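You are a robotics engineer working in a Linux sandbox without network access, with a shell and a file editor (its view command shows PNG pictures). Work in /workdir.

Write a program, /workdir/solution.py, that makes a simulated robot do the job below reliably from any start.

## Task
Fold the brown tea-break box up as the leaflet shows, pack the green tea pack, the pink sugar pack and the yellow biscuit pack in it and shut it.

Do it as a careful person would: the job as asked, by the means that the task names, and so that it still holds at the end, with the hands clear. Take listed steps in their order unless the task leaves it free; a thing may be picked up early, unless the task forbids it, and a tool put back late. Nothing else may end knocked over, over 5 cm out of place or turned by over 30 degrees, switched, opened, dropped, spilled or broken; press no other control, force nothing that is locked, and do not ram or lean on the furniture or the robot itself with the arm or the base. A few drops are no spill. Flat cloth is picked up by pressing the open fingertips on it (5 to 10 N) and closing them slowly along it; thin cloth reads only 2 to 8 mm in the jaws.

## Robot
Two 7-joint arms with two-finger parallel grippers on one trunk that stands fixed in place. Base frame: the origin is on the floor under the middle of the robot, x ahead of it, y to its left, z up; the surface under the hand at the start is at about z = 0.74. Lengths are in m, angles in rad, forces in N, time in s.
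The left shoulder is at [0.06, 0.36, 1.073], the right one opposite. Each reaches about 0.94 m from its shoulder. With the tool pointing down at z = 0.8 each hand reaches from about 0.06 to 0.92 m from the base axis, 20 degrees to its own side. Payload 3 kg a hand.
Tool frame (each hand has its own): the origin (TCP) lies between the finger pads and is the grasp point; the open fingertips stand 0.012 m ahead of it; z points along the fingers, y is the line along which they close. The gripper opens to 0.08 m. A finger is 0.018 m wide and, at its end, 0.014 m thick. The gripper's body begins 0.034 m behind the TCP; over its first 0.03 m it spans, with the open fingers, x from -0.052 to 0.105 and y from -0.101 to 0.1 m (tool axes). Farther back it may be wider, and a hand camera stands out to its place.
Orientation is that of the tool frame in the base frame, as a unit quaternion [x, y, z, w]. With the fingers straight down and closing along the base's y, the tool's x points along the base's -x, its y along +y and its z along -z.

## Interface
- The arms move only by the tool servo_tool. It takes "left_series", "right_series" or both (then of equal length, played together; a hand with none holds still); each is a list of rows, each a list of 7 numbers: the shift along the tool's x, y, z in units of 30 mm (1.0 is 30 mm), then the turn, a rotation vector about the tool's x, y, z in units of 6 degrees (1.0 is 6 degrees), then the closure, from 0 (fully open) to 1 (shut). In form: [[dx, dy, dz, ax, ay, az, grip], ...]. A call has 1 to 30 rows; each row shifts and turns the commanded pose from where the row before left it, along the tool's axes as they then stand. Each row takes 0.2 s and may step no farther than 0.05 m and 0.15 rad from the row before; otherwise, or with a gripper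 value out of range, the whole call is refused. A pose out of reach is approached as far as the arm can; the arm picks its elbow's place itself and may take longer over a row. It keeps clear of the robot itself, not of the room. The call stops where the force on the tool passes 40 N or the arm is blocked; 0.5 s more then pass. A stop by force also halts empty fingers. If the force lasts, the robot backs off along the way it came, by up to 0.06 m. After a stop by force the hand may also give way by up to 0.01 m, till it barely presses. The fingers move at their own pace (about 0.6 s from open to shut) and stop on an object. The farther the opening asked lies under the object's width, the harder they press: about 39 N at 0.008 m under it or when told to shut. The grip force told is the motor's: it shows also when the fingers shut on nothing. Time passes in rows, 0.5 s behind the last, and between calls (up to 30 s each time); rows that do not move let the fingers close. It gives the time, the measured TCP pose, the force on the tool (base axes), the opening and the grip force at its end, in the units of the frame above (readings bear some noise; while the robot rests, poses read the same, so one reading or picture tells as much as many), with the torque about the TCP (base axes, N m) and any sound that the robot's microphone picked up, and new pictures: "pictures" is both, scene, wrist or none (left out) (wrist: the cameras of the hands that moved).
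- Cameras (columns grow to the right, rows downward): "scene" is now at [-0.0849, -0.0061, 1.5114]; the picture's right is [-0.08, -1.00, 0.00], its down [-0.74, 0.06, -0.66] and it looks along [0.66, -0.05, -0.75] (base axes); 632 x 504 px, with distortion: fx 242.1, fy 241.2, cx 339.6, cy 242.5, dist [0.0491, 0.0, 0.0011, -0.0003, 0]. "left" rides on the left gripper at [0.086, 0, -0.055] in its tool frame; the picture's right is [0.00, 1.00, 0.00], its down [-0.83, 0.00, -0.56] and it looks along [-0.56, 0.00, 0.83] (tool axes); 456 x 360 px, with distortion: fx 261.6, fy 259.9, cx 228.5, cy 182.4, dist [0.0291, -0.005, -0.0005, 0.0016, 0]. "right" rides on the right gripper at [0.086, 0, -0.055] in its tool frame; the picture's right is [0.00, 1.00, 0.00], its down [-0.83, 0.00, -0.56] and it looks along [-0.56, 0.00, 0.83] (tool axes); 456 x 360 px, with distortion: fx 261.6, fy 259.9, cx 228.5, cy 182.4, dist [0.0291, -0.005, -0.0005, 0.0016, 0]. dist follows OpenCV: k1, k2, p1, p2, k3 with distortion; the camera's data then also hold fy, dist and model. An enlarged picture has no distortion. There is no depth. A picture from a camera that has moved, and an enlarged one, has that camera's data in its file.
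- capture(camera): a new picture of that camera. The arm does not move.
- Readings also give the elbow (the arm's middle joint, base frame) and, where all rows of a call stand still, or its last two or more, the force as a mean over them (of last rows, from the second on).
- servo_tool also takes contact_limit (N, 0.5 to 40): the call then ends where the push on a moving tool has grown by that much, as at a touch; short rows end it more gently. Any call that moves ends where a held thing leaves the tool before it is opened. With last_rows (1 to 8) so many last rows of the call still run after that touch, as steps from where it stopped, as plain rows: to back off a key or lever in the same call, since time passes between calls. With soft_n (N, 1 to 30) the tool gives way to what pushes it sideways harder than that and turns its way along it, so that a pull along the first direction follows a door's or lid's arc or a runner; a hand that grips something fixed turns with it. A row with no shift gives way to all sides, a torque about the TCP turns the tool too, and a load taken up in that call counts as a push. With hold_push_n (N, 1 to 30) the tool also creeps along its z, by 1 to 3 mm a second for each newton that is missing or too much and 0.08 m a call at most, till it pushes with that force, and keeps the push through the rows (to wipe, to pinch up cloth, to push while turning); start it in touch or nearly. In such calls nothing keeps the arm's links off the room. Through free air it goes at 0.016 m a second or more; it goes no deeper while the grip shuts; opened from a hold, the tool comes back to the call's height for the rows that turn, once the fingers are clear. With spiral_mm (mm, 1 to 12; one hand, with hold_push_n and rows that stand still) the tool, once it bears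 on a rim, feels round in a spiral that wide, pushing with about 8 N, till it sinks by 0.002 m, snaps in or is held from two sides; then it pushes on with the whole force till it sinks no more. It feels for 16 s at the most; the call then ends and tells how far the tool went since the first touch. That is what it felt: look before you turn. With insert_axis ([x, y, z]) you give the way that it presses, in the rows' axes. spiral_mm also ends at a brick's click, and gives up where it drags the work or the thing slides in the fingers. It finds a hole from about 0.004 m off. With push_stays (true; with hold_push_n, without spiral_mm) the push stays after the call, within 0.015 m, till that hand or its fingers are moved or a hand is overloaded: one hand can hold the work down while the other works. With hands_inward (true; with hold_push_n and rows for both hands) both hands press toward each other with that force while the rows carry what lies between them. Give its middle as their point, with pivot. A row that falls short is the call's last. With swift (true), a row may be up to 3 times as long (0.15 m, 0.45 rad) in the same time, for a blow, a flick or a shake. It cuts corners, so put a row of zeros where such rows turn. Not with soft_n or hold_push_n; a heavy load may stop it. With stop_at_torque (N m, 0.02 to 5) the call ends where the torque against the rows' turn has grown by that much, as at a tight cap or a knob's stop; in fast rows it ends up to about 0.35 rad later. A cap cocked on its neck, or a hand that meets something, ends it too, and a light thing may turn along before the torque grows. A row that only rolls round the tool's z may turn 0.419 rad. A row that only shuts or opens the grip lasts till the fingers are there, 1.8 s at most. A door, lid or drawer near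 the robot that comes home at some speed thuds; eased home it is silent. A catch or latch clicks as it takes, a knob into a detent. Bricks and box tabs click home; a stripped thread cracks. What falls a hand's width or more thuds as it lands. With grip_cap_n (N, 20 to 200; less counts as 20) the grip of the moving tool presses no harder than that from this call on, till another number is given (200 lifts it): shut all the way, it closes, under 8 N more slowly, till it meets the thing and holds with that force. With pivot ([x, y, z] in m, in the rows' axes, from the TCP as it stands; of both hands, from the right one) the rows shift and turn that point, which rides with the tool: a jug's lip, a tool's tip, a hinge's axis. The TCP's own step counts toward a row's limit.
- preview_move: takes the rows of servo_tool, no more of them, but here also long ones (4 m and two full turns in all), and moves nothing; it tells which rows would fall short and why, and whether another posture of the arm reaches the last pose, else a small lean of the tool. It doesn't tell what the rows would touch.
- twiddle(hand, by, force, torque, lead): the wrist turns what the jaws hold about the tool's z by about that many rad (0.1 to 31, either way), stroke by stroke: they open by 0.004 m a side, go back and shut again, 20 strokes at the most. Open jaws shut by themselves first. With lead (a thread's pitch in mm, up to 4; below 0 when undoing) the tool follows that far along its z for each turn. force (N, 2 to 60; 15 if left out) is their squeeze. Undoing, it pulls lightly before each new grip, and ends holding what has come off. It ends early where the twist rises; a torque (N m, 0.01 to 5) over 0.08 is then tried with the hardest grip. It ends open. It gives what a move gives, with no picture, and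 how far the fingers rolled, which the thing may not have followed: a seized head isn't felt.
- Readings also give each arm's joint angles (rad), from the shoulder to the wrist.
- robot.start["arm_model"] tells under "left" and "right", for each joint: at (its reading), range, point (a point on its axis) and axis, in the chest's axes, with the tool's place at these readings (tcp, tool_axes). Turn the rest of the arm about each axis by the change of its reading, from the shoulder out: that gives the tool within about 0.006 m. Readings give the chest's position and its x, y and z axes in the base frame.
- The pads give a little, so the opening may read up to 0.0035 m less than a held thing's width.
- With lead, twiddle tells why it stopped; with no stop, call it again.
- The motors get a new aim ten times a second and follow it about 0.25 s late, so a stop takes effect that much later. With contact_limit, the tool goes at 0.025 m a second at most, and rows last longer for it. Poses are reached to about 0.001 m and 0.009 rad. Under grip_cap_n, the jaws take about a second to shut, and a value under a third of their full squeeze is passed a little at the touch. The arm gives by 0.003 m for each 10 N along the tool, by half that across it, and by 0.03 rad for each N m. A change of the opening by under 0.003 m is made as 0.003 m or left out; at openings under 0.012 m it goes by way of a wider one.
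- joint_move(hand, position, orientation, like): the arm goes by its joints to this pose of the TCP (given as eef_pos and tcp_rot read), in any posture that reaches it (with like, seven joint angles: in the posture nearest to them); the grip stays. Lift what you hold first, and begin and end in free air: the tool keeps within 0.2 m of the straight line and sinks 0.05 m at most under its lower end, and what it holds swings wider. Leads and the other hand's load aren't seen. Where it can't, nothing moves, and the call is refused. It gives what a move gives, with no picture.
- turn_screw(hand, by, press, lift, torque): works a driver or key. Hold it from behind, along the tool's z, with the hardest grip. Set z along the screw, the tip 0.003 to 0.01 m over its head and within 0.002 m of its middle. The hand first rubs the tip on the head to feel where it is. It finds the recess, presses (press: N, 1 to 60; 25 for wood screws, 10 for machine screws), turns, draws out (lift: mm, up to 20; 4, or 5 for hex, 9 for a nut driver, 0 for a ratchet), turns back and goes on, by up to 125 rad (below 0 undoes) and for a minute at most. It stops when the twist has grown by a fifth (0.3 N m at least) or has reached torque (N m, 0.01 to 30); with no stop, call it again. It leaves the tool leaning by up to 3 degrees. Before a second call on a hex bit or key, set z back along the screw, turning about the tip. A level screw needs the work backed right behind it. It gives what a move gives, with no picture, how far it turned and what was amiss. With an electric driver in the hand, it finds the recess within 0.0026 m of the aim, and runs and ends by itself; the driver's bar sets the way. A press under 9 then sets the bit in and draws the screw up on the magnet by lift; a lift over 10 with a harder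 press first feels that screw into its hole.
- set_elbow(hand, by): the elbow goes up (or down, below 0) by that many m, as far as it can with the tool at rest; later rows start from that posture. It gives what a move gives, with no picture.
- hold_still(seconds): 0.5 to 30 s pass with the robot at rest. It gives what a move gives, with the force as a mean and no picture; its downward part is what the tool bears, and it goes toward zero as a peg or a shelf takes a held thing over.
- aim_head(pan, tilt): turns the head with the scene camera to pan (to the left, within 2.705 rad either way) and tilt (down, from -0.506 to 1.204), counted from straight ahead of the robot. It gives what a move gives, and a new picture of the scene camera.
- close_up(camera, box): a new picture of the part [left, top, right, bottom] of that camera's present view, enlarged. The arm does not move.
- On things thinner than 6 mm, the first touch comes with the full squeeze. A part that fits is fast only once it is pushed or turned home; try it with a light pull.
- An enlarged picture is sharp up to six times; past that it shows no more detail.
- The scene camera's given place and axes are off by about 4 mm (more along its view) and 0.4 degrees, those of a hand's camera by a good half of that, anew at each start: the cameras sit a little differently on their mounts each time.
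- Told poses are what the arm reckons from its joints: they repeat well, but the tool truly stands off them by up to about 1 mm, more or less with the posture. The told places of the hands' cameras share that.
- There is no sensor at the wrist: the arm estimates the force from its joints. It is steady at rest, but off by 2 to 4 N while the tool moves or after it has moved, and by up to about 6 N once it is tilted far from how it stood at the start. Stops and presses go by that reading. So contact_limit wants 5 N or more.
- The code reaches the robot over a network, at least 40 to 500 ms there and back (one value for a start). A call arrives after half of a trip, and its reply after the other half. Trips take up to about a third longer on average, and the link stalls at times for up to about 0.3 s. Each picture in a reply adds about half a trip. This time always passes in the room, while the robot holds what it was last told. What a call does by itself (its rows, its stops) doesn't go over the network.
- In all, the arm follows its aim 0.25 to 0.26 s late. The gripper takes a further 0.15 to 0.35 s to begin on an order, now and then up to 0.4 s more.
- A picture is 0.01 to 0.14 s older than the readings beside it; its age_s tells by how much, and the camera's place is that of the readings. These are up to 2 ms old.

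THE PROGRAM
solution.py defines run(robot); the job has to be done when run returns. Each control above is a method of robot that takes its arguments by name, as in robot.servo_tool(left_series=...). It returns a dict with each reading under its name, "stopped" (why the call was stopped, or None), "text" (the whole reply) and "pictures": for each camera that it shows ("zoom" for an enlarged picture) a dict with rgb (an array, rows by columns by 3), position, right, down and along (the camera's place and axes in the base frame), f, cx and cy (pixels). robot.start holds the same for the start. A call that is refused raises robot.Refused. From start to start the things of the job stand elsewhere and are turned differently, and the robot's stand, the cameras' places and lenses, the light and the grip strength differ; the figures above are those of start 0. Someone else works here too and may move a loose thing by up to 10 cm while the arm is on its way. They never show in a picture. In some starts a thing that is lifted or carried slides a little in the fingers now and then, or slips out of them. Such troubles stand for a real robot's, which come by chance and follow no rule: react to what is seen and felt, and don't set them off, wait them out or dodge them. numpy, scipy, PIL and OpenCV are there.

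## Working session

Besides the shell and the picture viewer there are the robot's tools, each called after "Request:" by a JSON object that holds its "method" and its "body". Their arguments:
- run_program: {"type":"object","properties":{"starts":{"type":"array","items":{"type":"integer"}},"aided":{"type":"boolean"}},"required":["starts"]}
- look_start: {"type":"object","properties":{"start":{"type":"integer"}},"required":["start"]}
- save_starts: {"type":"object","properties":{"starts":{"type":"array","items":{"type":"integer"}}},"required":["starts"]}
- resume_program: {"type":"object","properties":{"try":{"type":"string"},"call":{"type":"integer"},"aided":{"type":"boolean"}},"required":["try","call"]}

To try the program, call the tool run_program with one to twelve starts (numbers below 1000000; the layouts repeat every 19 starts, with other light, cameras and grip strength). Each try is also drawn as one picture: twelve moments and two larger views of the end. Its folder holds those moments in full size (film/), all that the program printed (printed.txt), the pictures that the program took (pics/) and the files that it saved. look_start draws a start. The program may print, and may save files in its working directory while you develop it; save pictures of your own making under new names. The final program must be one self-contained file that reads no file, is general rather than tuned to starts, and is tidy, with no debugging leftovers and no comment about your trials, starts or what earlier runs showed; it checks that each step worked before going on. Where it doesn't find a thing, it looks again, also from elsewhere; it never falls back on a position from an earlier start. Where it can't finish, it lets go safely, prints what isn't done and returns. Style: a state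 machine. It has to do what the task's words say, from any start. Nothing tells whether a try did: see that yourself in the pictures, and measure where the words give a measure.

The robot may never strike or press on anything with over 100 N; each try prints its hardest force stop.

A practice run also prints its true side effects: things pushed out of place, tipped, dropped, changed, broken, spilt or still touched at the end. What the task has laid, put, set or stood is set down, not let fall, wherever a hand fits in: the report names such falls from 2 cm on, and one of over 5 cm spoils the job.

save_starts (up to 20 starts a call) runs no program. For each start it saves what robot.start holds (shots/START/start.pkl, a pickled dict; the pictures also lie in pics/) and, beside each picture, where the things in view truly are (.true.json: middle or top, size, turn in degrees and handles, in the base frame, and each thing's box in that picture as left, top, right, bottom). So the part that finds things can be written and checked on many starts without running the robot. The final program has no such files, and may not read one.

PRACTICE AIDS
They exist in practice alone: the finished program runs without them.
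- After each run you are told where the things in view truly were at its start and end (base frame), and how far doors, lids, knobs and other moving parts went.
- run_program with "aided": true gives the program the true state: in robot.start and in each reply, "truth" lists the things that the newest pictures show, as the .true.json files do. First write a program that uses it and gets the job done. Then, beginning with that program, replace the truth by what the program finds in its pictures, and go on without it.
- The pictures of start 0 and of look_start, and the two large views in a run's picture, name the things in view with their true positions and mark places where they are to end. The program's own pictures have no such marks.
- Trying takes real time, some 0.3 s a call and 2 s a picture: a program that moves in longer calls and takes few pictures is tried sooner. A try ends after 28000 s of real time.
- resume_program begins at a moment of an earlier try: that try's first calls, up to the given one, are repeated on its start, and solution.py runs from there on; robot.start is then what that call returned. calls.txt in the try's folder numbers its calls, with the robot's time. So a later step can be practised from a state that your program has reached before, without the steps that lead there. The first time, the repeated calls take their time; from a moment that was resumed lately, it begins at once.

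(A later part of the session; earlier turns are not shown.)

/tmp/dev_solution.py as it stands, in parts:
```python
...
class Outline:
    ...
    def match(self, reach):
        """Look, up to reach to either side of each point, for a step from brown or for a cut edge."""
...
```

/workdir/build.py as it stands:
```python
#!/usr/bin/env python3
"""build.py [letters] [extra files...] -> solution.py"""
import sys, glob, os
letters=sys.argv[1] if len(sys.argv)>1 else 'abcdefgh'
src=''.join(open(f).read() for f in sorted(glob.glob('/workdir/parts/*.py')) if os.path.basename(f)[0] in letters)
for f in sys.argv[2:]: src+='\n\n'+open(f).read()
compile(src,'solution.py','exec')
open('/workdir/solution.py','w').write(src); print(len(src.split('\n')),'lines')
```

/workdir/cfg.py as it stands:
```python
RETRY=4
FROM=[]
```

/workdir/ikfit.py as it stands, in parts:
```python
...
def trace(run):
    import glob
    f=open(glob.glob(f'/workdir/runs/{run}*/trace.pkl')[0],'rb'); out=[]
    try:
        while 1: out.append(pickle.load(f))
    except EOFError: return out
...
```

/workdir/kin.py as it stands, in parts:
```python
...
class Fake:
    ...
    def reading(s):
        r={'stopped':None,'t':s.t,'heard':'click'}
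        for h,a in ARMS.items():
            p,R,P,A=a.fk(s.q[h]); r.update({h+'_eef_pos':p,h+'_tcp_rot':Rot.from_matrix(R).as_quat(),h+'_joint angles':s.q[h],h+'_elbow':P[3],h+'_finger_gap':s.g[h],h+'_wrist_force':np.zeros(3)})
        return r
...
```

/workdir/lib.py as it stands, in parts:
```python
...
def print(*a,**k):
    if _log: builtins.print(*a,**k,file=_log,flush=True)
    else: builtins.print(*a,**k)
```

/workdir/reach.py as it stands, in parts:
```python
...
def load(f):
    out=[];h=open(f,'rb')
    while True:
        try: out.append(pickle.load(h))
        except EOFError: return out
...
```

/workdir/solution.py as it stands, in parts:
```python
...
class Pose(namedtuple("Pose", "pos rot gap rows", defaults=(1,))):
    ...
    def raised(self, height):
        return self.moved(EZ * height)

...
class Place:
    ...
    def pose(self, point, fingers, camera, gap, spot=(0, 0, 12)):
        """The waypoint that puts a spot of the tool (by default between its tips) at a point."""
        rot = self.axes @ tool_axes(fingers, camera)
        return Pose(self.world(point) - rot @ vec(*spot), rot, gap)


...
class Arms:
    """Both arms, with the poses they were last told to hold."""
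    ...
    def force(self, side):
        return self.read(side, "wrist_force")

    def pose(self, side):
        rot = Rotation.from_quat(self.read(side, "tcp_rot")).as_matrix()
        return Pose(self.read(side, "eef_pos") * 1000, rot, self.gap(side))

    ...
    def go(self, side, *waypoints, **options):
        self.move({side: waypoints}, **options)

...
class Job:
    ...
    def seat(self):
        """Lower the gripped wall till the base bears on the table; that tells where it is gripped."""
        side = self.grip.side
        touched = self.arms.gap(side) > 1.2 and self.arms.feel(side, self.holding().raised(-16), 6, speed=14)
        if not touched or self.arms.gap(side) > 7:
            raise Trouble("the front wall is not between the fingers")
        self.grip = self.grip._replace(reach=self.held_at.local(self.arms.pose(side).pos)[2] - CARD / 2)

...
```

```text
truly, at the start (base frame, m): brown tea-break box middle [0.465, 0.035, 0.741], turned -118.0 degrees; green tea pack middle [0.514, 0.337, 0.749], turned 45.0 degrees; brown tea-break box inside top [0.468, 0.033, 0.743], turned -118.0 degrees; pink sugar pack middle [0.681, -0.284, 0.748], turned 160.0 degrees; yellow biscuit pack middle [0.434, -0.364, 0.749], turned 32.0 degrees; brown tea-break box left outer wall middle [0.529, 0.154, 0.741], turned to -0.0 degrees (shut 90.0, open 0.0); brown tea-break box left wall top middle [0.546, 0.184, 0.741], turned to 0.0 degrees (shut 90.0, open 0.0); brown tea-break box left inner wall middle [0.562, 0.214, 0.741], turned to 0.0 degrees (shut 90.0, open 0.0); brown tea-break box left back ear middle [0.603, 0.103, 0.741], turned to 0.0 degrees (shut 90.0, open 0.0); brown tea-break box right back ear middle [0.483, -0.119, 0.741], turned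 to 0.0 degrees (shut 90.0, open 0.0); brown tea-break box left front ear middle [0.446, 0.188, 0.741], turned to -0.0 degrees (shut 90.0, open 0.0); brown tea-break box right lid wing middle [0.569, -0.152, 0.741], turned to 0.0 degrees (shut 90.0, open 0.0); brown tea-break box right inner wall middle [0.368, -0.145, 0.741], turned to 0.0 degrees (shut 90.0, open 0.0); brown tea-break box right wall top middle [0.384, -0.115, 0.741], turned to 0.0 degrees (shut 90.0, open 0.0); brown tea-break box right outer wall middle [0.401, -0.084, 0.741], turned to -0.0 degrees (shut 90.0, open 0.0); brown tea-break box left lid wing middle [0.678, 0.051, 0.741], turned to 0.0 degrees (shut 90.0, open 0.0)
truly, at the end (base frame, m): brown tea-break box middle [0.525, 0.0, 0.741], turned -90.0 degrees; thumb nut middle [0.575, 0.52, 0.747], turned -90.0 degrees; cup sign middle [0.666, 0.515, 0.795], turned -90.0 degrees; thumb nut middle [0.575, 0.6, 0.747], turned -90.0 degrees; brown tea-break box left wall top middle [0.526, 0.101, 0.805], turned to 82.8 degrees (shut 90.0, open 0.0); brown tea-break box right wall top middle [0.524, -0.1, 0.805], turned to 82.7 degrees (shut 90.0, open 0.0); brown tea-break box left outer wall middle [0.526, 0.104, 0.773], turned to 89.6 degrees (shut 90.0, open 0.0); brown tea-break box right outer wall middle [0.524, -0.103, 0.773], turned to 89.6 degrees (shut 90.0, open 0.0); brown tea-break box left inner wall middle [0.526, 0.097, 0.774], turned to 96.5 degrees (shut 90.0, open 0.0); brown tea-break box left lid wing middle [0.527, 0.093, 0.779], turned to 89.1 degrees (shut 90.0, open 0.0); brown tea-break box right inner wall middle [0.524, -0.096, 0.774], turned to 96.6 degrees (shut 90.0, open 0.0); brown tea-break box right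 lid wing middle [0.525, -0.092, 0.779], turned to 89.1 degrees (shut 90.0, open 0.0); strainer middle [0.665, 0.615, 0.752], turned -90.0 degrees; brown tea-break box lid middle [0.526, 0.0, 0.802], turned to 91.5 degrees (shut 90.0, open 0.0); brown tea-break box front wall middle [0.466, 0.001, 0.773], turned to 89.3 degrees (shut 90.0, open 0.0)
truly, parts that move: brown tea-break box left outer wall turns from 90 (shut) to 0 (open) degrees: -0 at the start, -1.5 to 90.4 on the way, 89.6 at the end; brown tea-break box left wall top turns from 90 (shut) to 0 (open) degrees: 0 at the start, -0.6 to 97.8 on the way, 82.8 at the end; brown tea-break box left inner wall turns from 90 (shut) to 0 (open) degrees: 0 at the start, 0 to 104.4 on the way, 96.5 at the end; brown tea-break box left back ear turns from 90 (shut) to 0 (open) degrees: 0 at the start, -68.9 to 141.5 on the way, 89.5 at the end; brown tea-break box right back ear turns from 90 (shut) to 0 (open) degrees: 0 at the start, -68.9 to 141.8 on the way, 89.5 at the end; brown tea-break box left front ear turns from 90 (shut) to 0 (open) degrees: -0 at the start, -0 to 153.9 on the way, 89.5 at the end; brown tea-break box right lid wing turns from 90 (shut) to 0 (open) degrees: 0 at the start, 0 to 141 on the way, 89.1 at the end; brown tea-break box right inner wall turns from 90 (shut) to 0 (open) degrees: 0 at the start, -0.1 to 110.1 on the way, 96.6 at the end

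start 181: the program ran to its end; ended at 802 s after 428 calls; force stops 0; side effects: none; picture: runs/126_start181/film.png
truly, at the start (base frame, m): brown tea-break box middle [0.559, -0.005, 0.741], turned -91.0 degrees; green tea pack middle [0.782, 0.238, 0.749], turned -105.0 degrees; brown tea-break box inside top [0.563, -0.005, 0.743], turned -91.0 degrees; pink sugar pack middle [0.757, -0.319, 0.748], turned -133.0 degrees; yellow biscuit pack middle [0.626, -0.339, 0.749], turned -69.0 degrees; brown tea-break box left outer wall middle [0.562, 0.13, 0.741], turned to -0.0 degrees (shut 90.0, open 0.0); brown tea-break box left wall top middle [0.563, 0.165, 0.741], turned to 0.0 degrees (shut 90.0, open 0.0); brown tea-break box left front ear middle [0.473, 0.124, 0.741], turned to -0.0 degrees (shut 90.0, open 0.0); brown tea-break box left inner wall middle [0.564, 0.199, 0.741], turned to 0.0 degrees (shut 90.0, open 0.0); brown tea-break box left back ear middle [0.651, 0.119, 0.741], turned to 0.0 degrees (shut 90.0, open 0.0); brown tea-break box front wall middle [0.468, -0.002, 0.741], turned to 0.0 degrees (shut 90.0, open 0.0); brown tea-break box back wall middle [0.649, -0.007, 0.741], turned to -0.0 degrees (shut 90.0, open 0.0); brown tea-break box left lid wing middle [0.742, 0.106, 0.741], turned to 0.0 degrees (shut 90.0, open 0.0); brown tea-break box lid middle [0.738, -0.009, 0.741], turned to -0.0 degrees (shut 90.0, open 0.0); brown tea-break box right inner wall middle [0.554, -0.209, 0.741], turned to 0.0 degrees (shut 90.0, open 0.0); brown tea-break box right wall top middle [0.554, -0.175, 0.741], turned to 0.0 degrees (shut 90.0, open 0.0)
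truly, at the end (base frame, m): brown tea-break box middle [0.525, -0.002, 0.741], turned -91.0 degrees; brown tea-break box right wall top middle [0.523, -0.102, 0.805], turned to 84.2 degrees (shut 90.0, open 0.0); brown tea-break box left wall top middle [0.527, 0.098, 0.805], turned to 84.0 degrees (shut 90.0, open 0.0); brown tea-break box right front ear middle [0.49, -0.101, 0.772], turned to 89.5 degrees (shut 90.0, open 0.0); brown tea-break box right outer wall middle [0.523, -0.105, 0.773], turned to 89.6 degrees (shut 90.0, open 0.0); brown tea-break box left front ear middle [0.493, 0.099, 0.772], turned to 89.5 degrees (shut 90.0, open 0.0); brown tea-break box left outer wall middle [0.527, 0.102, 0.773], turned to 89.6 degrees (shut 90.0, open 0.0); brown tea-break box right inner wall middle [0.523, -0.098, 0.774], turned to 95.1 degrees (shut 90.0, open 0.0); brown tea-break box right lid wing middle [0.524, -0.094, 0.779], turned to 89.1 degrees (shut 90.0, open 0.0); brown tea-break box left inner wall middle [0.526, 0.095, 0.774], turned to 95.3 degrees (shut 90.0, open 0.0); brown tea-break box left lid wing middle [0.527, 0.091, 0.779], turned to 89.1 degrees (shut 90.0, open 0.0); thumb nut middle [0.675, 0.6, 0.747], turned -90.0 degrees; brown tea-break box lid middle [0.525, -0.002, 0.802], turned to 91.4 degrees (shut 90.0, open 0.0)
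truly, parts that move: brown tea-break box left outer wall turns from 90 (shut) to 0 (open) degrees: -0 at the start, -1.1 to 90.4 on the way, 89.6 at the end; brown tea-break box left wall top turns from 90 (shut) to 0 (open) degrees: 0 at the start, -0.6 to 95.1 on the way, 84 at the end; brown tea-break box left front ear turns from 90 (shut) to 0 (open) degrees: -0 at the start, -0 to 154 on the way, 89.5 at the end; brown tea-break box left inner wall turns from 90 (shut) to 0 (open) degrees: 0 at the start, -0.1 to 100.3 on the way, 95.3 at the end; brown tea-break box left back ear turns from 90 (shut) to 0 (open) degrees: 0 at the start, -74.4 to 138.5 on the way, 89.5 at the end; brown tea-break box front wall turns from 90 (shut) to 0 (open) degrees: 0 at the start, 0 to 119.6 on the way, 89.4 at the end; brown tea-break box back wall turns from 90 (shut) to 0 (open) degrees: -0 at the start, -0 to 161.1 on the way, 90.9 at the end; brown tea-break box left lid wing turns from 90 (shut) to 0 (open) degrees: 0 at the start, 0 to 142.3 on the way, 89.1 at the end

start 182: the program ran to its end; ended at 862 s after 461 calls; force stops 0; side effects: none; picture: runs/126_start182/film.png
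truly, at the start (base frame, m): brown tea-break box middle [0.51, -0.074, 0.741], turned -72.0 degrees; green tea pack middle [0.558, 0.268, 0.749], turned -17.0 degrees; brown tea-break box inside top [0.514, -0.072, 0.743], turned -72.0 degrees; pink sugar pack middle [0.596, -0.395, 0.748], turned -33.0 degrees; yellow biscuit pack middle [0.424, -0.356, 0.749], turned -88.0 degrees; brown tea-break box right front ear middle [0.464, -0.221, 0.741], turned to -0.0 degrees (shut 90.0, open 0.0); brown tea-break box right inner wall middle [0.572, -0.268, 0.741], turned to 0.0 degrees (shut 90.0, open 0.0); brown tea-break box right wall top middle [0.562, -0.235, 0.741], turned to 0.0 degrees (shut 90.0, open 0.0); brown tea-break box right outer wall middle [0.551, -0.202, 0.741], turned to -0.0 degrees (shut 90.0, open 0.0); brown tea-break box left back ear middle [0.556, 0.074, 0.741], turned to 0.0 degrees (shut 90.0, open 0.0); brown tea-break box left lid wing middle [0.646, 0.091, 0.741], turned to 0.0 degrees (shut 90.0, open 0.0); brown tea-break box left wall top middle [0.458, 0.088, 0.741], turned to 0.0 degrees (shut 90.0, open 0.0); brown tea-break box left outer wall middle [0.469, 0.055, 0.741], turned to -0.0 degrees (shut 90.0, open 0.0); brown tea-break box left inner wall middle [0.448, 0.121, 0.741], turned to 0.0 degrees (shut 90.0, open 0.0); brown tea-break box front wall middle [0.424, -0.101, 0.741], turned to 0.0 degrees (shut 90.0, open 0.0); brown tea-break box back wall middle [0.596, -0.046, 0.741], turned to -0.0 degrees (shut 90.0, open 0.0)
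truly, at the end (base frame, m): brown tea-break box middle [0.525, 0.001, 0.741], turned -91.0 degrees; thumb nut middle [0.575, 0.52, 0.747], turned -90.0 degrees; cup sign middle [0.666, 0.515, 0.795], turned -90.0 degrees; thumb nut middle [0.575, 0.6, 0.747], turned -90.0 degrees; brown tea-break box left wall top middle [0.526, 0.101, 0.805], turned to 85.1 degrees (shut 90.0, open 0.0); brown tea-break box right wall top middle [0.524, -0.099, 0.805], turned to 80.9 degrees (shut 90.0, open 0.0); brown tea-break box left outer wall middle [0.526, 0.104, 0.773], turned to 89.6 degrees (shut 90.0, open 0.0); brown tea-break box right front ear middle [0.491, -0.099, 0.772], turned to 89.5 degrees (shut 90.0, open 0.0); brown tea-break box right outer wall middle [0.524, -0.103, 0.773], turned to 89.6 degrees (shut 90.0, open 0.0); brown tea-break box left inner wall middle [0.526, 0.097, 0.774], turned to 94.2 degrees (shut 90.0, open 0.0); brown tea-break box left lid wing middle [0.527, 0.093, 0.779], turned to 89.1 degrees (shut 90.0, open 0.0); brown tea-break box right inner wall middle [0.524, -0.096, 0.775], turned to 98.4 degrees (shut 90.0, open 0.0); brown tea-break box right lid wing middle [0.524, -0.091, 0.779], turned to 89.1 degrees (shut 90.0, open 0.0); strainer middle [0.665, 0.615, 0.752], turned -90.0 degrees; brown tea-break box lid middle [0.525, 0.001, 0.802], turned to 91.1 degrees (shut 90.0, open 0.0); brown tea-break box front wall middle [0.465, 0.002, 0.773], turned to 89.2 degrees (shut 90.0, open 0.0)
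truly, parts that move: brown tea-break box right front ear turns from 90 (shut) to 0 (open) degrees: -0 at the start, -0 to 154.6 on the way, 89.5 at the end; brown tea-break box right inner wall turns from 90 (shut) to 0 (open) degrees: 0 at the start, 0 to 109.1 on the way, 98.4 at the end; brown tea-break box right wall top turns from 90 (shut) to 0 (open) degrees: 0 at the start, 0 to 98.1 on the way, 80.9 at the end; brown tea-break box right outer wall turns from 90 (shut) to 0 (open) degrees: -0 at the start, -1.7 to 90.4 on the way, 89.6 at the end; brown tea-break box left back ear turns from 90 (shut) to 0 (open) degrees: 0 at the start, -70.4 to 140.4 on the way, 89.5 at the end; brown tea-break box left lid wing turns from 90 (shut) to 0 (open) degrees: 0 at the start, 0 to 142.8 on the way, 89.1 at the end; brown tea-break box left wall top turns from 90 (shut) to 0 (open) degrees: 0 at the start, -0.6 to 98.2 on the way, 85.1 at the end; brown tea-break box left outer wall turns from 90 (shut) to 0 (open) degrees: -0 at the start, -1.3 to 90.4 on the way, 89.6 at the end

start 183: the program ran to its end; ended at 770 s after 429 calls; force stops 2, the hardest at 40 N; side effects: none; picture: runs/126_start183/film.png
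truly, at the start (base frame, m): brown tea-break box middle [0.427, -0.144, 0.741], turned -127.0 degrees; green tea pack middle [0.665, 0.224, 0.749], turned 97.0 degrees; brown tea-break box inside top [0.43, -0.147, 0.743], turned -127.0 degrees; pink sugar pack middle [0.526, -0.462, 0.748], turned 160.0 degrees; yellow biscuit pack middle [0.399, -0.417, 0.749], turned 112.0 degrees; box leaflet middle [0.816, -0.063, 0.873], turned -91.0 degrees; brown tea-break box left inner wall middle [0.551, 0.018, 0.741], turned to 0.0 degrees (shut 90.0, open 0.0); brown tea-break box left wall top middle [0.53, -0.01, 0.741], turned to 0.0 degrees (shut 90.0, open 0.0); brown tea-break box left back ear middle [0.574, -0.098, 0.741], turned to 0.0 degrees (shut 90.0, open 0.0); brown tea-break box left outer wall middle [0.509, -0.037, 0.741], turned to -0.0 degrees (shut 90.0, open 0.0); brown tea-break box right lid wing middle [0.5, -0.346, 0.741], turned to 0.0 degrees (shut 90.0, open 0.0); brown tea-break box right back ear middle [0.421, -0.299, 0.741], turned to 0.0 degrees (shut 90.0, open 0.0); brown tea-break box left lid wing middle [0.64, -0.162, 0.741], turned to 0.0 degrees (shut 90.0, open 0.0); brown tea-break box left front ear middle [0.433, 0.01, 0.741], turned to -0.0 degrees (shut 90.0, open 0.0); brown tea-break box right wall top middle [0.324, -0.279, 0.741], turned to 0.0 degrees (shut 90.0, open 0.0); brown tea-break box right inner wall middle [0.303, -0.306, 0.741], turned to 0.0 degrees (shut 90.0, open 0.0)
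truly, at the end (base frame, m): brown tea-break box middle [0.498, 0.002, 0.741], turned -90.0 degrees; cup sign middle [0.566, 0.465, 0.795], turned -90.0 degrees; thumb nut middle [0.475, 0.47, 0.747], turned -90.0 degrees; thumb nut middle [0.475, 0.55, 0.747], turned -90.0 degrees; drain funnel middle [0.665, 0.465, 0.778], turned -90.0 degrees; strainer middle [0.565, 0.565, 0.752], turned -90.0 degrees; drain bottle middle [0.665, 0.565, 0.8], turned -90.0 degrees; brown tea-break box left wall top middle [0.497, 0.102, 0.805], turned to 85.1 degrees (shut 90.0, open 0.0); brown tea-break box right wall top middle [0.498, -0.098, 0.805], turned to 81.0 degrees (shut 90.0, open 0.0); brown tea-break box left outer wall middle [0.497, 0.105, 0.773], turned to 89.6 degrees (shut 90.0, open 0.0); brown tea-break box left front ear middle [0.464, 0.102, 0.772], turned to 89.5 degrees (shut 90.0, open 0.0); brown tea-break box right outer wall middle [0.498, -0.102, 0.773], turned to 89.6 degrees (shut 90.0, open 0.0); brown tea-break box left inner wall middle [0.497, 0.098, 0.774], turned to 94.2 degrees (shut 90.0, open 0.0); brown tea-break box left lid wing middle [0.498, 0.094, 0.779], turned to 89.1 degrees (shut 90.0, open 0.0); brown tea-break box right inner wall middle [0.498, -0.095, 0.775], turned to 98.2 degrees (shut 90.0, open 0.0); brown tea-break box right lid wing middle [0.499, -0.09, 0.779], turned to 89.1 degrees (shut 90.0, open 0.0)
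truly, parts that move: brown tea-break box left inner wall turns from 90 (shut) to 0 (open) degrees: 0 at the start, -0.2 to 104.6 on the way, 94.2 at the end; brown tea-break box left wall top turns from 90 (shut) to 0 (open) degrees: 0 at the start, -0.7 to 98.1 on the way, 85.1 at the end; brown tea-break box left back ear turns from 90 (shut) to 0 (open) degrees: 0 at the start, -68.7 to 147.4 on the way, 89.5 at the end; brown tea-break box left outer wall turns from 90 (shut) to 0 (open) degrees: -0 at the start, -1.8 to 90.4 on the way, 89.6 at the end; brown tea-break box right lid wing turns from 90 (shut) to 0 (open) degrees: 0 at the start, 0 to 142.1 on the way, 89.1 at the end; brown tea-break box right back ear turns from 90 (shut) to 0 (open) degrees: 0 at the start, -68.7 to 144.8 on the way, 89.5 at the end; brown tea-break box left lid wing turns from 90 (shut) to 0 (open) degrees: 0 at the start, 0 to 143.9 on the way, 89.1 at the end; brown tea-break box left front ear turns from 90 (shut) to 0 (open) degrees: -0 at the start, -0 to 150.7 on the way, 89.5 at the end

start 184: the program ran to its end; ended at 774 s after 429 calls; force stops 0; side effects: none; picture: runs/126_start184/film.png
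truly, at the start (base frame, m): brown tea-break box middle [0.435, 0.0, 0.741], turned -61.0 degrees; green tea pack middle [0.575, 0.346, 0.749], turned 166.0 degrees; brown tea-break box inside top [0.439, 0.002, 0.743], turned -61.0 degrees; pink sugar pack middle [0.736, -0.256, 0.748], turned -8.0 degrees; yellow biscuit pack middle [0.497, -0.413, 0.749], turned -154.0 degrees; brown tea-break box lid middle [0.592, 0.086, 0.741], turned to -0.0 degrees (shut 90.0, open 0.0); brown tea-break box back wall middle [0.515, 0.043, 0.741], turned to -0.0 degrees (shut 90.0, open 0.0); brown tea-break box left lid wing middle [0.538, 0.187, 0.741], turned to 0.0 degrees (shut 90.0, open 0.0); brown tea-break box left back ear middle [0.453, 0.153, 0.741], turned to 0.0 degrees (shut 90.0, open 0.0); brown tea-break box tuck flap middle [0.667, 0.127, 0.741], turned to -0.0 degrees (shut 90.0, open 0.0); brown tea-break box right inner wall middle [0.533, -0.179, 0.741], turned to 0.0 degrees (shut 90.0, open 0.0); brown tea-break box left outer wall middle [0.37, 0.118, 0.741], turned to -0.0 degrees (shut 90.0, open 0.0); brown tea-break box right lid wing middle [0.648, -0.015, 0.741], turned to 0.0 degrees (shut 90.0, open 0.0); brown tea-break box right wall top middle [0.517, -0.149, 0.741], turned to 0.0 degrees (shut 90.0, open 0.0); brown tea-break box right back ear middle [0.574, -0.068, 0.741], turned to 0.0 degrees (shut 90.0, open 0.0); brown tea-break box left wall top middle [0.354, 0.149, 0.741], turned to 0.0 degrees (shut 90.0, open 0.0)
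truly, at the end (base frame, m): brown tea-break box middle [0.527, 0.001, 0.741], turned -90.0 degrees; thumb nut middle [0.525, 0.52, 0.747], turned -90.0 degrees; cup sign middle [0.616, 0.515, 0.795], turned -90.0 degrees; thumb nut middle [0.525, 0.6, 0.747], turned -90.0 degrees; brown tea-break box left wall top middle [0.528, 0.101, 0.805], turned to 83.1 degrees (shut 90.0, open 0.0); brown tea-break box right wall top middle [0.527, -0.1, 0.805], turned to 84.1 degrees (shut 90.0, open 0.0); strainer middle [0.615, 0.615, 0.752], turned -90.0 degrees; brown tea-break box left front ear middle [0.495, 0.101, 0.772], turned to 89.5 degrees (shut 90.0, open 0.0); brown tea-break box right front ear middle [0.494, -0.099, 0.772], turned to 89.5 degrees (shut 90.0, open 0.0); brown tea-break box left outer wall middle [0.528, 0.104, 0.773], turned to 89.6 degrees (shut 90.0, open 0.0); brown tea-break box right outer wall middle [0.527, -0.103, 0.773], turned to 89.6 degrees (shut 90.0, open 0.0); brown tea-break box left inner wall middle [0.528, 0.097, 0.774], turned to 96.2 degrees (shut 90.0, open 0.0); brown tea-break box right inner wall middle [0.527, -0.096, 0.774], turned to 95.2 degrees (shut 90.0, open 0.0); brown tea-break box left lid wing middle [0.528, 0.093, 0.779], turned to 89.1 degrees (shut 90.0, open 0.0); brown tea-break box right lid wing middle [0.527, -0.092, 0.779], turned to 89.1 degrees (shut 90.0, open 0.0); drain bottle middle [0.715, 0.615, 0.8], turned -90.0 degrees
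truly, parts that move: brown tea-break box lid turns from 90 (shut) to 0 (open) degrees: -0 at the start, -25.6 to 91.1 on the way, 91.1 at the end; brown tea-break box back wall turns from 90 (shut) to 0 (open) degrees: -0 at the start, -0 to 159.6 on the way, 91.2 at the end; brown tea-break box left lid wing turns from 90 (shut) to 0 (open) degrees: 0 at the start, 0 to 142.1 on the way, 89.1 at the end; brown tea-break box left back ear turns from 90 (shut) to 0 (open) degrees: 0 at the start, -69.7 to 142.2 on the way, 89.5 at the end; brown tea-break box tuck flap turns from 90 (shut) to 0 (open) degrees: -0 at the start, -2.2 to 114.4 on the way, 88.5 at the end; brown tea-break box right inner wall turns from 90 (shut) to 0 (open) degrees: 0 at the start, 0 to 99.8 on the way, 95.2 at the end; brown tea-break box left outer wall turns from 90 (shut) to 0 (open) degrees: -0 at the start, -1.4 to 90.4 on the way, 89.6 at the end; brown tea-break box right lid wing turns from 90 (shut) to 0 (open) degrees: 0 at the start, 0 to 143.7 on the way, 89.1 at the end

start 185: the program ran to its end; ended at 773 s after 436 calls; force stops 0; side effects: none; picture: runs/126_start185/film.png
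truly, at the start (base frame, m): brown tea-break box middle [0.418, 0.055, 0.741], turned -85.0 degrees; green tea pack middle [0.668, 0.279, 0.749], turned 6.0 degrees; brown tea-break box inside top [0.422, 0.055, 0.743], turned -85.0 degrees; pink sugar pack middle [0.383, -0.297, 0.748], turned -133.0 degrees; yellow biscuit pack middle [0.415, -0.468, 0.749], turned 91.0 degrees; brown tea-break box right inner wall middle [0.436, -0.149, 0.741], turned to 0.0 degrees (shut 90.0, open 0.0); brown tea-break box right wall top middle [0.433, -0.114, 0.741], turned to 0.0 degrees (shut 90.0, open 0.0); brown tea-break box right outer wall middle [0.43, -0.08, 0.741], turned to -0.0 degrees (shut 90.0, open 0.0); brown tea-break box right back ear middle [0.518, -0.063, 0.741], turned to 0.0 degrees (shut 90.0, open 0.0); brown tea-break box right lid wing middle [0.608, -0.045, 0.741], turned to 0.0 degrees (shut 90.0, open 0.0); brown tea-break box right front ear middle [0.34, -0.079, 0.741], turned to -0.0 degrees (shut 90.0, open 0.0); brown tea-break box left lid wing middle [0.588, 0.185, 0.741], turned to 0.0 degrees (shut 90.0, open 0.0); cup sign middle [0.616, 0.465, 0.795], turned -90.0 degrees; brown tea-break box left back ear middle [0.496, 0.188, 0.741], turned to 0.0 degrees (shut 90.0, open 0.0); brown tea-break box tuck flap middle [0.682, 0.078, 0.741], turned to -0.0 degrees (shut 90.0, open 0.0); brown tea-break box lid middle [0.597, 0.07, 0.741], turned to -0.0 degrees (shut 90.0, open 0.0)
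truly, at the end (base frame, m): brown tea-break box middle [0.517, 0.001, 0.741], turned -91.0 degrees; thumb nut middle [0.525, 0.47, 0.747], turned -90.0 degrees; cup sign middle [0.616, 0.465, 0.795], turned -90.0 degrees; thumb nut middle [0.525, 0.55, 0.747], turned -90.0 degrees; strainer middle [0.615, 0.565, 0.752], turned -90.0 degrees; drain funnel middle [0.715, 0.465, 0.778], turned -90.0 degrees; brown tea-break box left wall top middle [0.519, 0.101, 0.805], turned to 82.1 degrees (shut 90.0, open 0.0); brown tea-break box right wall top middle [0.515, -0.099, 0.805], turned to 82.6 degrees (shut 90.0, open 0.0); drain bottle middle [0.715, 0.565, 0.8], turned -90.0 degrees; brown tea-break box left outer wall middle [0.519, 0.105, 0.773], turned to 89.6 degrees (shut 90.0, open 0.0); brown tea-break box right outer wall middle [0.515, -0.102, 0.773], turned to 89.6 degrees (shut 90.0, open 0.0); brown tea-break box left inner wall middle [0.519, 0.097, 0.774], turned to 97.2 degrees (shut 90.0, open 0.0); brown tea-break box left lid wing middle [0.52, 0.093, 0.779], turned to 89.1 degrees (shut 90.0, open 0.0); brown tea-break box right inner wall middle [0.515, -0.095, 0.774], turned to 96.7 degrees (shut 90.0, open 0.0); brown tea-break box right lid wing middle [0.516, -0.091, 0.779], turned to 89.1 degrees (shut 90.0, open 0.0); brown tea-break box lid middle [0.518, 0.001, 0.802], turned to 91.5 degrees (shut 90.0, open 0.0)
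truly, parts that move: brown tea-break box right inner wall turns from 90 (shut) to 0 (open) degrees: 0 at the start, 0 to 110.5 on the way, 96.7 at the end; brown tea-break box right wall top turns from 90 (shut) to 0 (open) degrees: 0 at the start, 0 to 98.1 on the way, 82.6 at the end; brown tea-break box right outer wall turns from 90 (shut) to 0 (open) degrees: -0 at the start, -1.4 to 90.4 on the way, 89.6 at the end; brown tea-break box right back ear turns from 90 (shut) to 0 (open) degrees: 0 at the start, -68.8 to 147.8 on the way, 89.5 at the end; brown tea-break box right lid wing turns from 90 (shut) to 0 (open) degrees: 0 at the start, 0 to 142.4 on the way, 89.1 at the end; brown tea-break box right front ear turns from 90 (shut) to 0 (open) degrees: -0 at the start, -0 to 153.2 on the way, 89.5 at the end; brown tea-break box left lid wing turns from 90 (shut) to 0 (open) degrees: 0 at the start, 0 to 142.3 on the way, 89.1 at the end; brown tea-break box left back ear turns from 90 (shut) to 0 (open) degrees: 0 at the start, -68.8 to 145.7 on the way, 89.5 at the end

start 186: the program ran to its end; ended at 805 s after 475 calls; force stops 1, the hardest at 40 N; side effects: none; picture: runs/126_start186/film.png
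truly, at the start (base frame, m): brown tea-break box middle [0.461, 0.006, 0.741], turned -99.0 degrees; green tea pack middle [0.719, 0.225, 0.749], turned -133.0 degrees; brown tea-break box inside top [0.464, 0.005, 0.743], turned -99.0 degrees; pink sugar pack middle [0.602, -0.294, 0.748], turned 31.0 degrees; yellow biscuit pack middle [0.426, -0.328, 0.749], turned -164.0 degrees; brown tea-break box left lid wing middle [0.657, 0.091, 0.741], turned to 0.0 degrees (shut 90.0, open 0.0); brown tea-break box left back ear middle [0.569, 0.116, 0.741], turned to 0.0 degrees (shut 90.0, open 0.0); brown tea-break box left wall top middle [0.487, 0.174, 0.741], turned to 0.0 degrees (shut 90.0, open 0.0); brown tea-break box left inner wall middle [0.493, 0.208, 0.741], turned to 0.0 degrees (shut 90.0, open 0.0); brown tea-break box left outer wall middle [0.482, 0.139, 0.741], turned to -0.0 degrees (shut 90.0, open 0.0); brown tea-break box lid middle [0.638, -0.022, 0.741], turned to -0.0 degrees (shut 90.0, open 0.0); brown tea-break box back wall middle [0.55, -0.008, 0.741], turned to -0.0 degrees (shut 90.0, open 0.0); brown tea-break box right inner wall middle [0.428, -0.196, 0.741], turned to 0.0 degrees (shut 90.0, open 0.0); brown tea-break box tuck flap middle [0.722, -0.036, 0.741], turned to -0.0 degrees (shut 90.0, open 0.0); brown tea-break box right wall top middle [0.434, -0.162, 0.741], turned to 0.0 degrees (shut 90.0, open 0.0); brown tea-break box right back ear middle [0.529, -0.133, 0.741], turned to 0.0 degrees (shut 90.0, open 0.0)
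truly, at the end (base frame, m): brown tea-break box middle [0.53, 0.001, 0.741], turned -91.0 degrees; thumb nut middle [0.575, 0.52, 0.747], turned -90.0 degrees; cup sign middle [0.666, 0.515, 0.795], turned -90.0 degrees; thumb nut middle [0.575, 0.6, 0.747], turned -90.0 degrees; brown tea-break box left wall top middle [0.532, 0.102, 0.805], turned to 85.6 degrees (shut 90.0, open 0.0); brown tea-break box right wall top middle [0.528, -0.099, 0.805], turned to 81.4 degrees (shut 90.0, open 0.0); brown tea-break box left outer wall middle [0.532, 0.105, 0.773], turned to 89.6 degrees (shut 90.0, open 0.0); brown tea-break box right outer wall middle [0.528, -0.102, 0.773], turned to 89.6 degrees (shut 90.0, open 0.0); brown tea-break box left inner wall middle [0.532, 0.098, 0.774], turned to 93.7 degrees (shut 90.0, open 0.0); brown tea-break box left lid wing middle [0.533, 0.094, 0.779], turned to 89.1 degrees (shut 90.0, open 0.0); brown tea-break box right inner wall middle [0.528, -0.095, 0.775], turned to 97.9 degrees (shut 90.0, open 0.0); brown tea-break box right lid wing middle [0.529, -0.091, 0.779], turned to 89.1 degrees (shut 90.0, open 0.0); strainer middle [0.665, 0.615, 0.752], turned -90.0 degrees; brown tea-break box lid middle [0.531, 0.001, 0.802], turned to 91.5 degrees (shut 90.0, open 0.0); brown tea-break box front wall middle [0.471, 0.003, 0.773], turned to 89.3 degrees (shut 90.0, open 0.0); brown tea-break box tuck flap middle [0.474, 0.003, 0.772], turned to 88.1 degrees (shut 90.0, open 0.0)
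truly, parts that move: brown tea-break box left lid wing turns from 90 (shut) to 0 (open) degrees: 0 at the start, 0 to 141.1 on the way, 89.1 at the end; brown tea-break box left back ear turns from 90 (shut) to 0 (open) degrees: 0 at the start, -74.2 to 143.5 on the way, 89.5 at the end; brown tea-break box left wall top turns from 90 (shut) to 0 (open) degrees: 0 at the start, -0.7 to 98.2 on the way, 85.6 at the end; brown tea-break box left inner wall turns from 90 (shut) to 0 (open) degrees: 0 at the start, -0.1 to 108.6 on the way, 93.7 at the end; brown tea-break box left outer wall turns from 90 (shut) to 0 (open) degrees: -0 at the start, -1.5 to 90.4 on the way, 89.6 at the end; brown tea-break box lid turns from 90 (shut) to 0 (open) degrees: -0 at the start, -26.6 to 91.5 on the way, 91.5 at the end; brown tea-break box back wall turns from 90 (shut) to 0 (open) degrees: -0 at the start, -0 to 161 on the way, 90.8 at the end; brown tea-break box right inner wall turns from 90 (shut) to 0 (open) degrees: 0 at the start, 0 to 109.5 on the way, 97.9 at the end
```

```bash
cd /workdir && ./build.py abcde; for d in runs/126_*; do echo "== ${d: -3} $(tail -1 $d/log.txt | cut -c1-40)"; grep TROUBLE $d/log.txt | sed 's/(the readings.*@/@/; s/; the commanded.*@/ @/' | cut -c1-190; for n in $(grep "stopped.*40 N" $d/log.txt | grep -v TROUBLE | grep -o "^ *\[[0-9]*\]" | tr -d ' []'); do grep -h "^   \[$n\]" $d/log.txt | grep stopped | cut -c1-52; grep -h "^   \[$n\]" $d/moves.txt | sed 's/ j[0-9].*//' | cut -c1-150; done; done
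```

```text
1907 lines
== 175 [486] t=839 END DONE real 1892 (elbow -0
  [59] TROUBLE Stopped stopped in row 10 (left hand): the force on the tool passed its limit at 40 N @ step:1881 front_wall:1660
   [59] stopped stopped in row 10 (left hand): the f
   [59] Lfront_wall:1660 r(45.7,-60.0,91.5) F(1,2,1) g3.8
== 176 [470] t=817 END DONE real 1715 (elbow -0
  [303] TROUBLE Slipped the pink pack is not in the fingers @ step:1881 pack:1809 pick:1531 slip:1542
== 177 [440] t=793 END DONE real 1779 (elbow -0
== 178 [505] t=881 END DONE real 1914 (elbow -0
== 179 [465] t=1051 END DONE real 2115 (elbow -
  [420] TROUBLE Stopped stopped in row 3 (right hand): the held thing left the tool @ step:1881 shut:1874 lower_lid:1473
== 180 [434] t=776 END DONE real 1576 (elbow -0
== 181 [428] t=802 END DONE real 1694 (elbow -0
  [384] TROUBLE Stopped stopped in row 1 (right hand): the held thing left the tool @ step:1881 shut:1874 lower_lid:1473
== 182 [461] t=862 END DONE real 1866 (elbow -0
== 183 [429] t=770 END DONE real 1671 (elbow -0
== 184 [429] t=774 END DONE real 1603 (elbow -0
== 185 [436] t=773 END DONE real 1612 (elbow -0
== 186 [475] t=805 END DONE real 1736 (elbow -0
  [58] TROUBLE Stopped stopped in row 4 (left hand): the force on the tool passed its limit at 40 N @ step:1881 front_wall:1657 catch_edge:1268
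   [58] stopped stopped in row 4 (left hand): the fo
   [58] Lfront_wall:1657>catch_edge:1268 l(-42.3,-86.0,1.9) F(1,1,1) g79.8
```

```bash
cd /workdir && python3 - <<'E'
import pickle,glob,re
for d in sorted(glob.glob('runs/126_*')):
    f=open(d+'/trace.pkl','rb'); M={int(re.match(r'\s*\[(\d+)\]',l).group(1)):l for l in open(d+'/moves.txt')}
    out=[]
    while True:
        try: n,name,k,r=pickle.load(f)
        except EOFError: break
        s=r.get('stopped')
        if s and 'left the tool' not in s and 'as much as was asked' not in s:
            out.append(f"  {n} {name} {s[:70]} | {re.sub(' j[0-9].*','',M.get(n,'').strip())[:110]}")
    print(d[-3:],*out,sep='\n')
E
grep -c "" runs/126_start177/printed.txt; grep -h "stopped" runs/126_start177/log.txt | cut -c1-120
```

```text
175
  59 servo_tool stopped in row 10 (left hand): the force on the tool passed its limit  | [59] Lfront_wall:1660 r(45.7,-60.0,91.5) F(1,2,1) g3.8
  112 servo_tool stopped in row 3 (right hand): the force on the tool passed its limit  | [112] Lplace_blank:1697>drag:1309>seat:1314 r(44.8,-59.2,35.8) F(0,1,0) g2.3
  176 servo_tool stopped in row 5 (left hand): the force on the tool passed its limit a | [176] Lears:1748>hold_box:1346>take_front:1300>seat:1314 l(-66.3,-58.8,31.8) F(0,-0,2) g2.6
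  216 servo_tool stopped in row 2 (right hand): the force on the tool passed its limit  | [216] Lears:1748>hold_box:1347>drag:1309>seat:1314 r(66.5,-58.4,35.4) F(0,0,1) g2.8
176
177
  71 servo_tool stopped in row 2 (right hand): the force on the tool passed its limit  | [71] Lplace_blank:1697>drag:1309>seat:1314 r(44.7,-58.7,36.1) F(-1,1,1) g2.2
  88 servo_tool stopped in row 3 (right hand): the force on the tool passed its limit  | [88] Lplace_blank:1696>take_front:1300>seat:1314 r(45.2,-59.1,35.9) F(1,1,2) g2.2
  90 servo_tool stopped in row 2 (right hand): the force on the tool passed its limit  | [90] Lplace_blank:1697>drag:1309>seat:1314 r(45.3,-59.0,36.1) F(0,1,1) g2.2
178
  118 servo_tool stopped in row 3 (right hand): the force on the tool passed its limit  | [118] Lplace_blank:1696>take_front:1300>seat:1314 r(45.4,-59.3,36.3) F(-2,1,3) g2.3
  135 servo_tool stopped in row 3 (right hand): the force on the tool passed its limit  | [135] Lplace_blank:1696>take_front:1300>seat:1314 r(45.3,-59.2,36.2) F(-1,-1,2) g2.3
179
180
181
182
183
  71 servo_tool stopped in row 3 (right hand): the force on the tool passed its limit  | [71] Lplace_blank:1696>take_front:1300>seat:1314 r(45.0,-58.5,35.2) F(-1,0,0) g2.7
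  120 servo_tool stopped in row 4 (left hand): the force on the tool passed its limit a | [120] Lears:1748>hold_box:1346>take_front:1300>seat:1314 l(-65.6,-57.8,34.7) F(1,-0,1) g2.7
184
185
186
  58 servo_tool stopped in row 4 (left hand): the force on the tool passed its limit a | [58] Lfront_wall:1657>catch_edge:1268 l(-42.3,-86.0,1.9) F(1,1,1) g79.8
0
   [425] stopped stopped in row 3 (right hand): the held thing left the tool; the commanded pose is now the measured one
```

```bash
cd /workdir
cat > /tmp/probe.py <<'E'
def run(robot):
    arms=Arms(robot); p=arms.pose(1)._replace(gap=0); arms.aim[1]=p
    for speed in (14,7,14,7,4):
        out=[]
        for i in range(10):
            arms.go(1,p.raised(1+(i%5)*0.7),speed=60)
            t=arms.reading['t']
            try: arms.go(1,p.raised(-16),speed=speed,contact_limit=6); s='none'
            except Stopped as e: s='HARD' if '40 N' in str(e) else 'ok'
            out.append(f"{s}{arms.pose(1).pos[2]-p.pos[2]:+.1f}/{arms.force(1)[2]:.0f}")
        print(speed,*out)
E
./build.py abcde /tmp/probe.py
```

```text
1920 lines
```

Request:
{"method": "resume_program", "body": {"try": "126_start177", "call": 71}}

```text
start 177: the program ran to its end; ended at 230 s after 100 calls; force stops 6, the hardest at 40 N; side effects: tea mailer front is still touched; picture: runs/127_start177/film.png
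truly, at the start (base frame, m): brown tea-break box middle [0.394, -0.004, 0.741], turned -85.0 degrees; green tea pack middle [0.71, 0.245, 0.749], turned -83.0 degrees; brown tea-break box inside top [0.398, -0.004, 0.743], turned -85.0 degrees; pink sugar pack middle [0.711, -0.276, 0.748], turned 158.0 degrees; yellow biscuit pack middle [0.508, -0.4, 0.749], turned 91.0 degrees; brown tea-break box left lid wing middle [0.563, 0.126, 0.741], turned to 0.0 degrees (shut 90.0, open 0.0); brown tea-break box tuck flap middle [0.657, 0.019, 0.741], turned to -0.0 degrees (shut 90.0, open 0.0); brown tea-break box lid middle [0.572, 0.011, 0.741], turned to -0.0 degrees (shut 90.0, open 0.0); box leaflet middle [0.866, 0.053, 0.873], turned -93.0 degrees; brown tea-break box right inner wall middle [0.412, -0.208, 0.741], turned to 0.0 degrees (shut 90.0, open 0.0); brown tea-break box left back ear middle [0.471, 0.129, 0.741], turned to 0.0 degrees (shut 90.0, open 0.0); brown tea-break box right wall top middle [0.409, -0.174, 0.741], turned to 0.0 degrees (shut 90.0, open 0.0); brown tea-break box back wall middle [0.484, 0.004, 0.741], turned to -0.0 degrees (shut 90.0, open 0.0); brown tea-break box right outer wall middle [0.405, -0.139, 0.741], turned to -0.0 degrees (shut 90.0, open 0.0); brown tea-break box right back ear middle [0.494, -0.122, 0.741], turned to 0.0 degrees (shut 90.0, open 0.0); brown tea-break box right lid wing middle [0.583, -0.103, 0.741], turned to 0.0 degrees (shut 90.0, open 0.0)
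truly, at the end (base frame, m): brown tea-break box middle [0.426, 0.0, 0.742], turned -90.0 degrees; green tea pack middle [0.71, 0.245, 0.749], turned -83.0 degrees; brown tea-break box inside top [0.43, 0.0, 0.743], turned -90.0 degrees; yellow biscuit pack middle [0.508, -0.4, 0.749], turned 91.0 degrees; brown tea-break box front wall middle [0.367, 0.0, 0.773], turned to 90.1 degrees (shut 90.0, open 0.0); brown tea-break box right front ear middle [0.367, -0.126, 0.772], turned to 0.0 degrees (shut 90.0, open 0.0); brown tea-break box right outer wall middle [0.426, -0.135, 0.742], turned to 0.4 degrees (shut 90.0, open 0.0); brown tea-break box back wall middle [0.516, 0.0, 0.746], turned to 8.4 degrees (shut 90.0, open 0.0); brown tea-break box left front ear middle [0.368, 0.126, 0.772], turned to 0.0 degrees (shut 90.0, open 0.0); brown tea-break box right inner wall middle [0.425, -0.204, 0.742], turned to -0.0 degrees (shut 90.0, open 0.0); brown tea-break box left outer wall middle [0.427, 0.135, 0.742], turned to 0.0 degrees (shut 90.0, open 0.0); brown tea-break box left wall top middle [0.427, 0.17, 0.742], turned to -0.0 degrees (shut 90.0, open 0.0); brown tea-break box left back ear middle [0.516, 0.126, 0.746], turned to 0.1 degrees (shut 90.0, open 0.0); brown tea-break box lid middle [0.604, -0.001, 0.758], turned to -0.5 degrees (shut 90.0, open 0.0); brown tea-break box right lid wing middle [0.605, -0.116, 0.759], turned to 0.1 degrees (shut 90.0, open 0.0); brown tea-break box left inner wall middle [0.427, 0.204, 0.742], turned to -0.0 degrees (shut 90.0, open 0.0)
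truly, parts that move: brown tea-break box left lid wing turns from 90 (shut) to 0 (open) degrees: 0 at the start, 0 to 0.2 on the way, 0.2 at the end; brown tea-break box tuck flap turns from 90 (shut) to 0 (open) degrees: -0 at the start, -0 to -0 on the way, -0 at the end; brown tea-break box lid turns from 90 (shut) to 0 (open) degrees: -0 at the start, -0.5 to 1.1 on the way, -0.5 at the end; brown tea-break box right inner wall turns from 90 (shut) to 0 (open) degrees: 0 at the start, 0 to 0 on the way, -0 at the end; brown tea-break box left back ear turns from 90 (shut) to 0 (open) degrees: 0 at the start, 0 to 0.1 on the way, 0.1 at the end; brown tea-break box right wall top turns from 90 (shut) to 0 (open) degrees: 0 at the start, 0 to 0 on the way, -0 at the end; brown tea-break box back wall turns from 90 (shut) to 0 (open) degrees: -0 at the start, -0 to 27.6 on the way, 8.4 at the end; brown tea-break box right outer wall turns from 90 (shut) to 0 (open) degrees: -0 at the start, -0 to 2.7 on the way, 0.4 at the end
14 ok-0.2/0 ok+0.0/1 ok+0.0/2 HARD+0.0/2 ok-0.1/1 HARD-0.4/0 ok+0.1/0 ok-0.1/0 ok+0.0/0 ok-0.1/1
7 ok-0.2/2 ok+0.1/1 ok-0.2/0 ok-0.2/1 ok-0.1/1 ok-0.1/0 ok+0.0/1 ok-0.1/1 ok-0.2/0 ok+0.0/2
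14 ok-0.2/1 ok-0.1/0 ok+0.1/1 HARD+0.1/1 ok-0.1/1 ok-0.2/1 HARD+0.1/0 ok-0.2/1 ok-0.2/0 ok-0.1/-1
7 ok+0.0/0 ok+0.0/1 ok+0.1/0 ok-0.2/0 ok+0.0/1 ok+0.0/0 ok-0.3/1 ok-0.1/0 ok-0.2/1 ok-0.3/1
4 ok+0.0/1 HARD-0.3/2 ok-0.1/1 ok+0.0/1 ok-0.3/1 ok+0.0/0 ok-0.1/-1 ok-0.2/0 ok-0.1/0 ok-0.2/1
```

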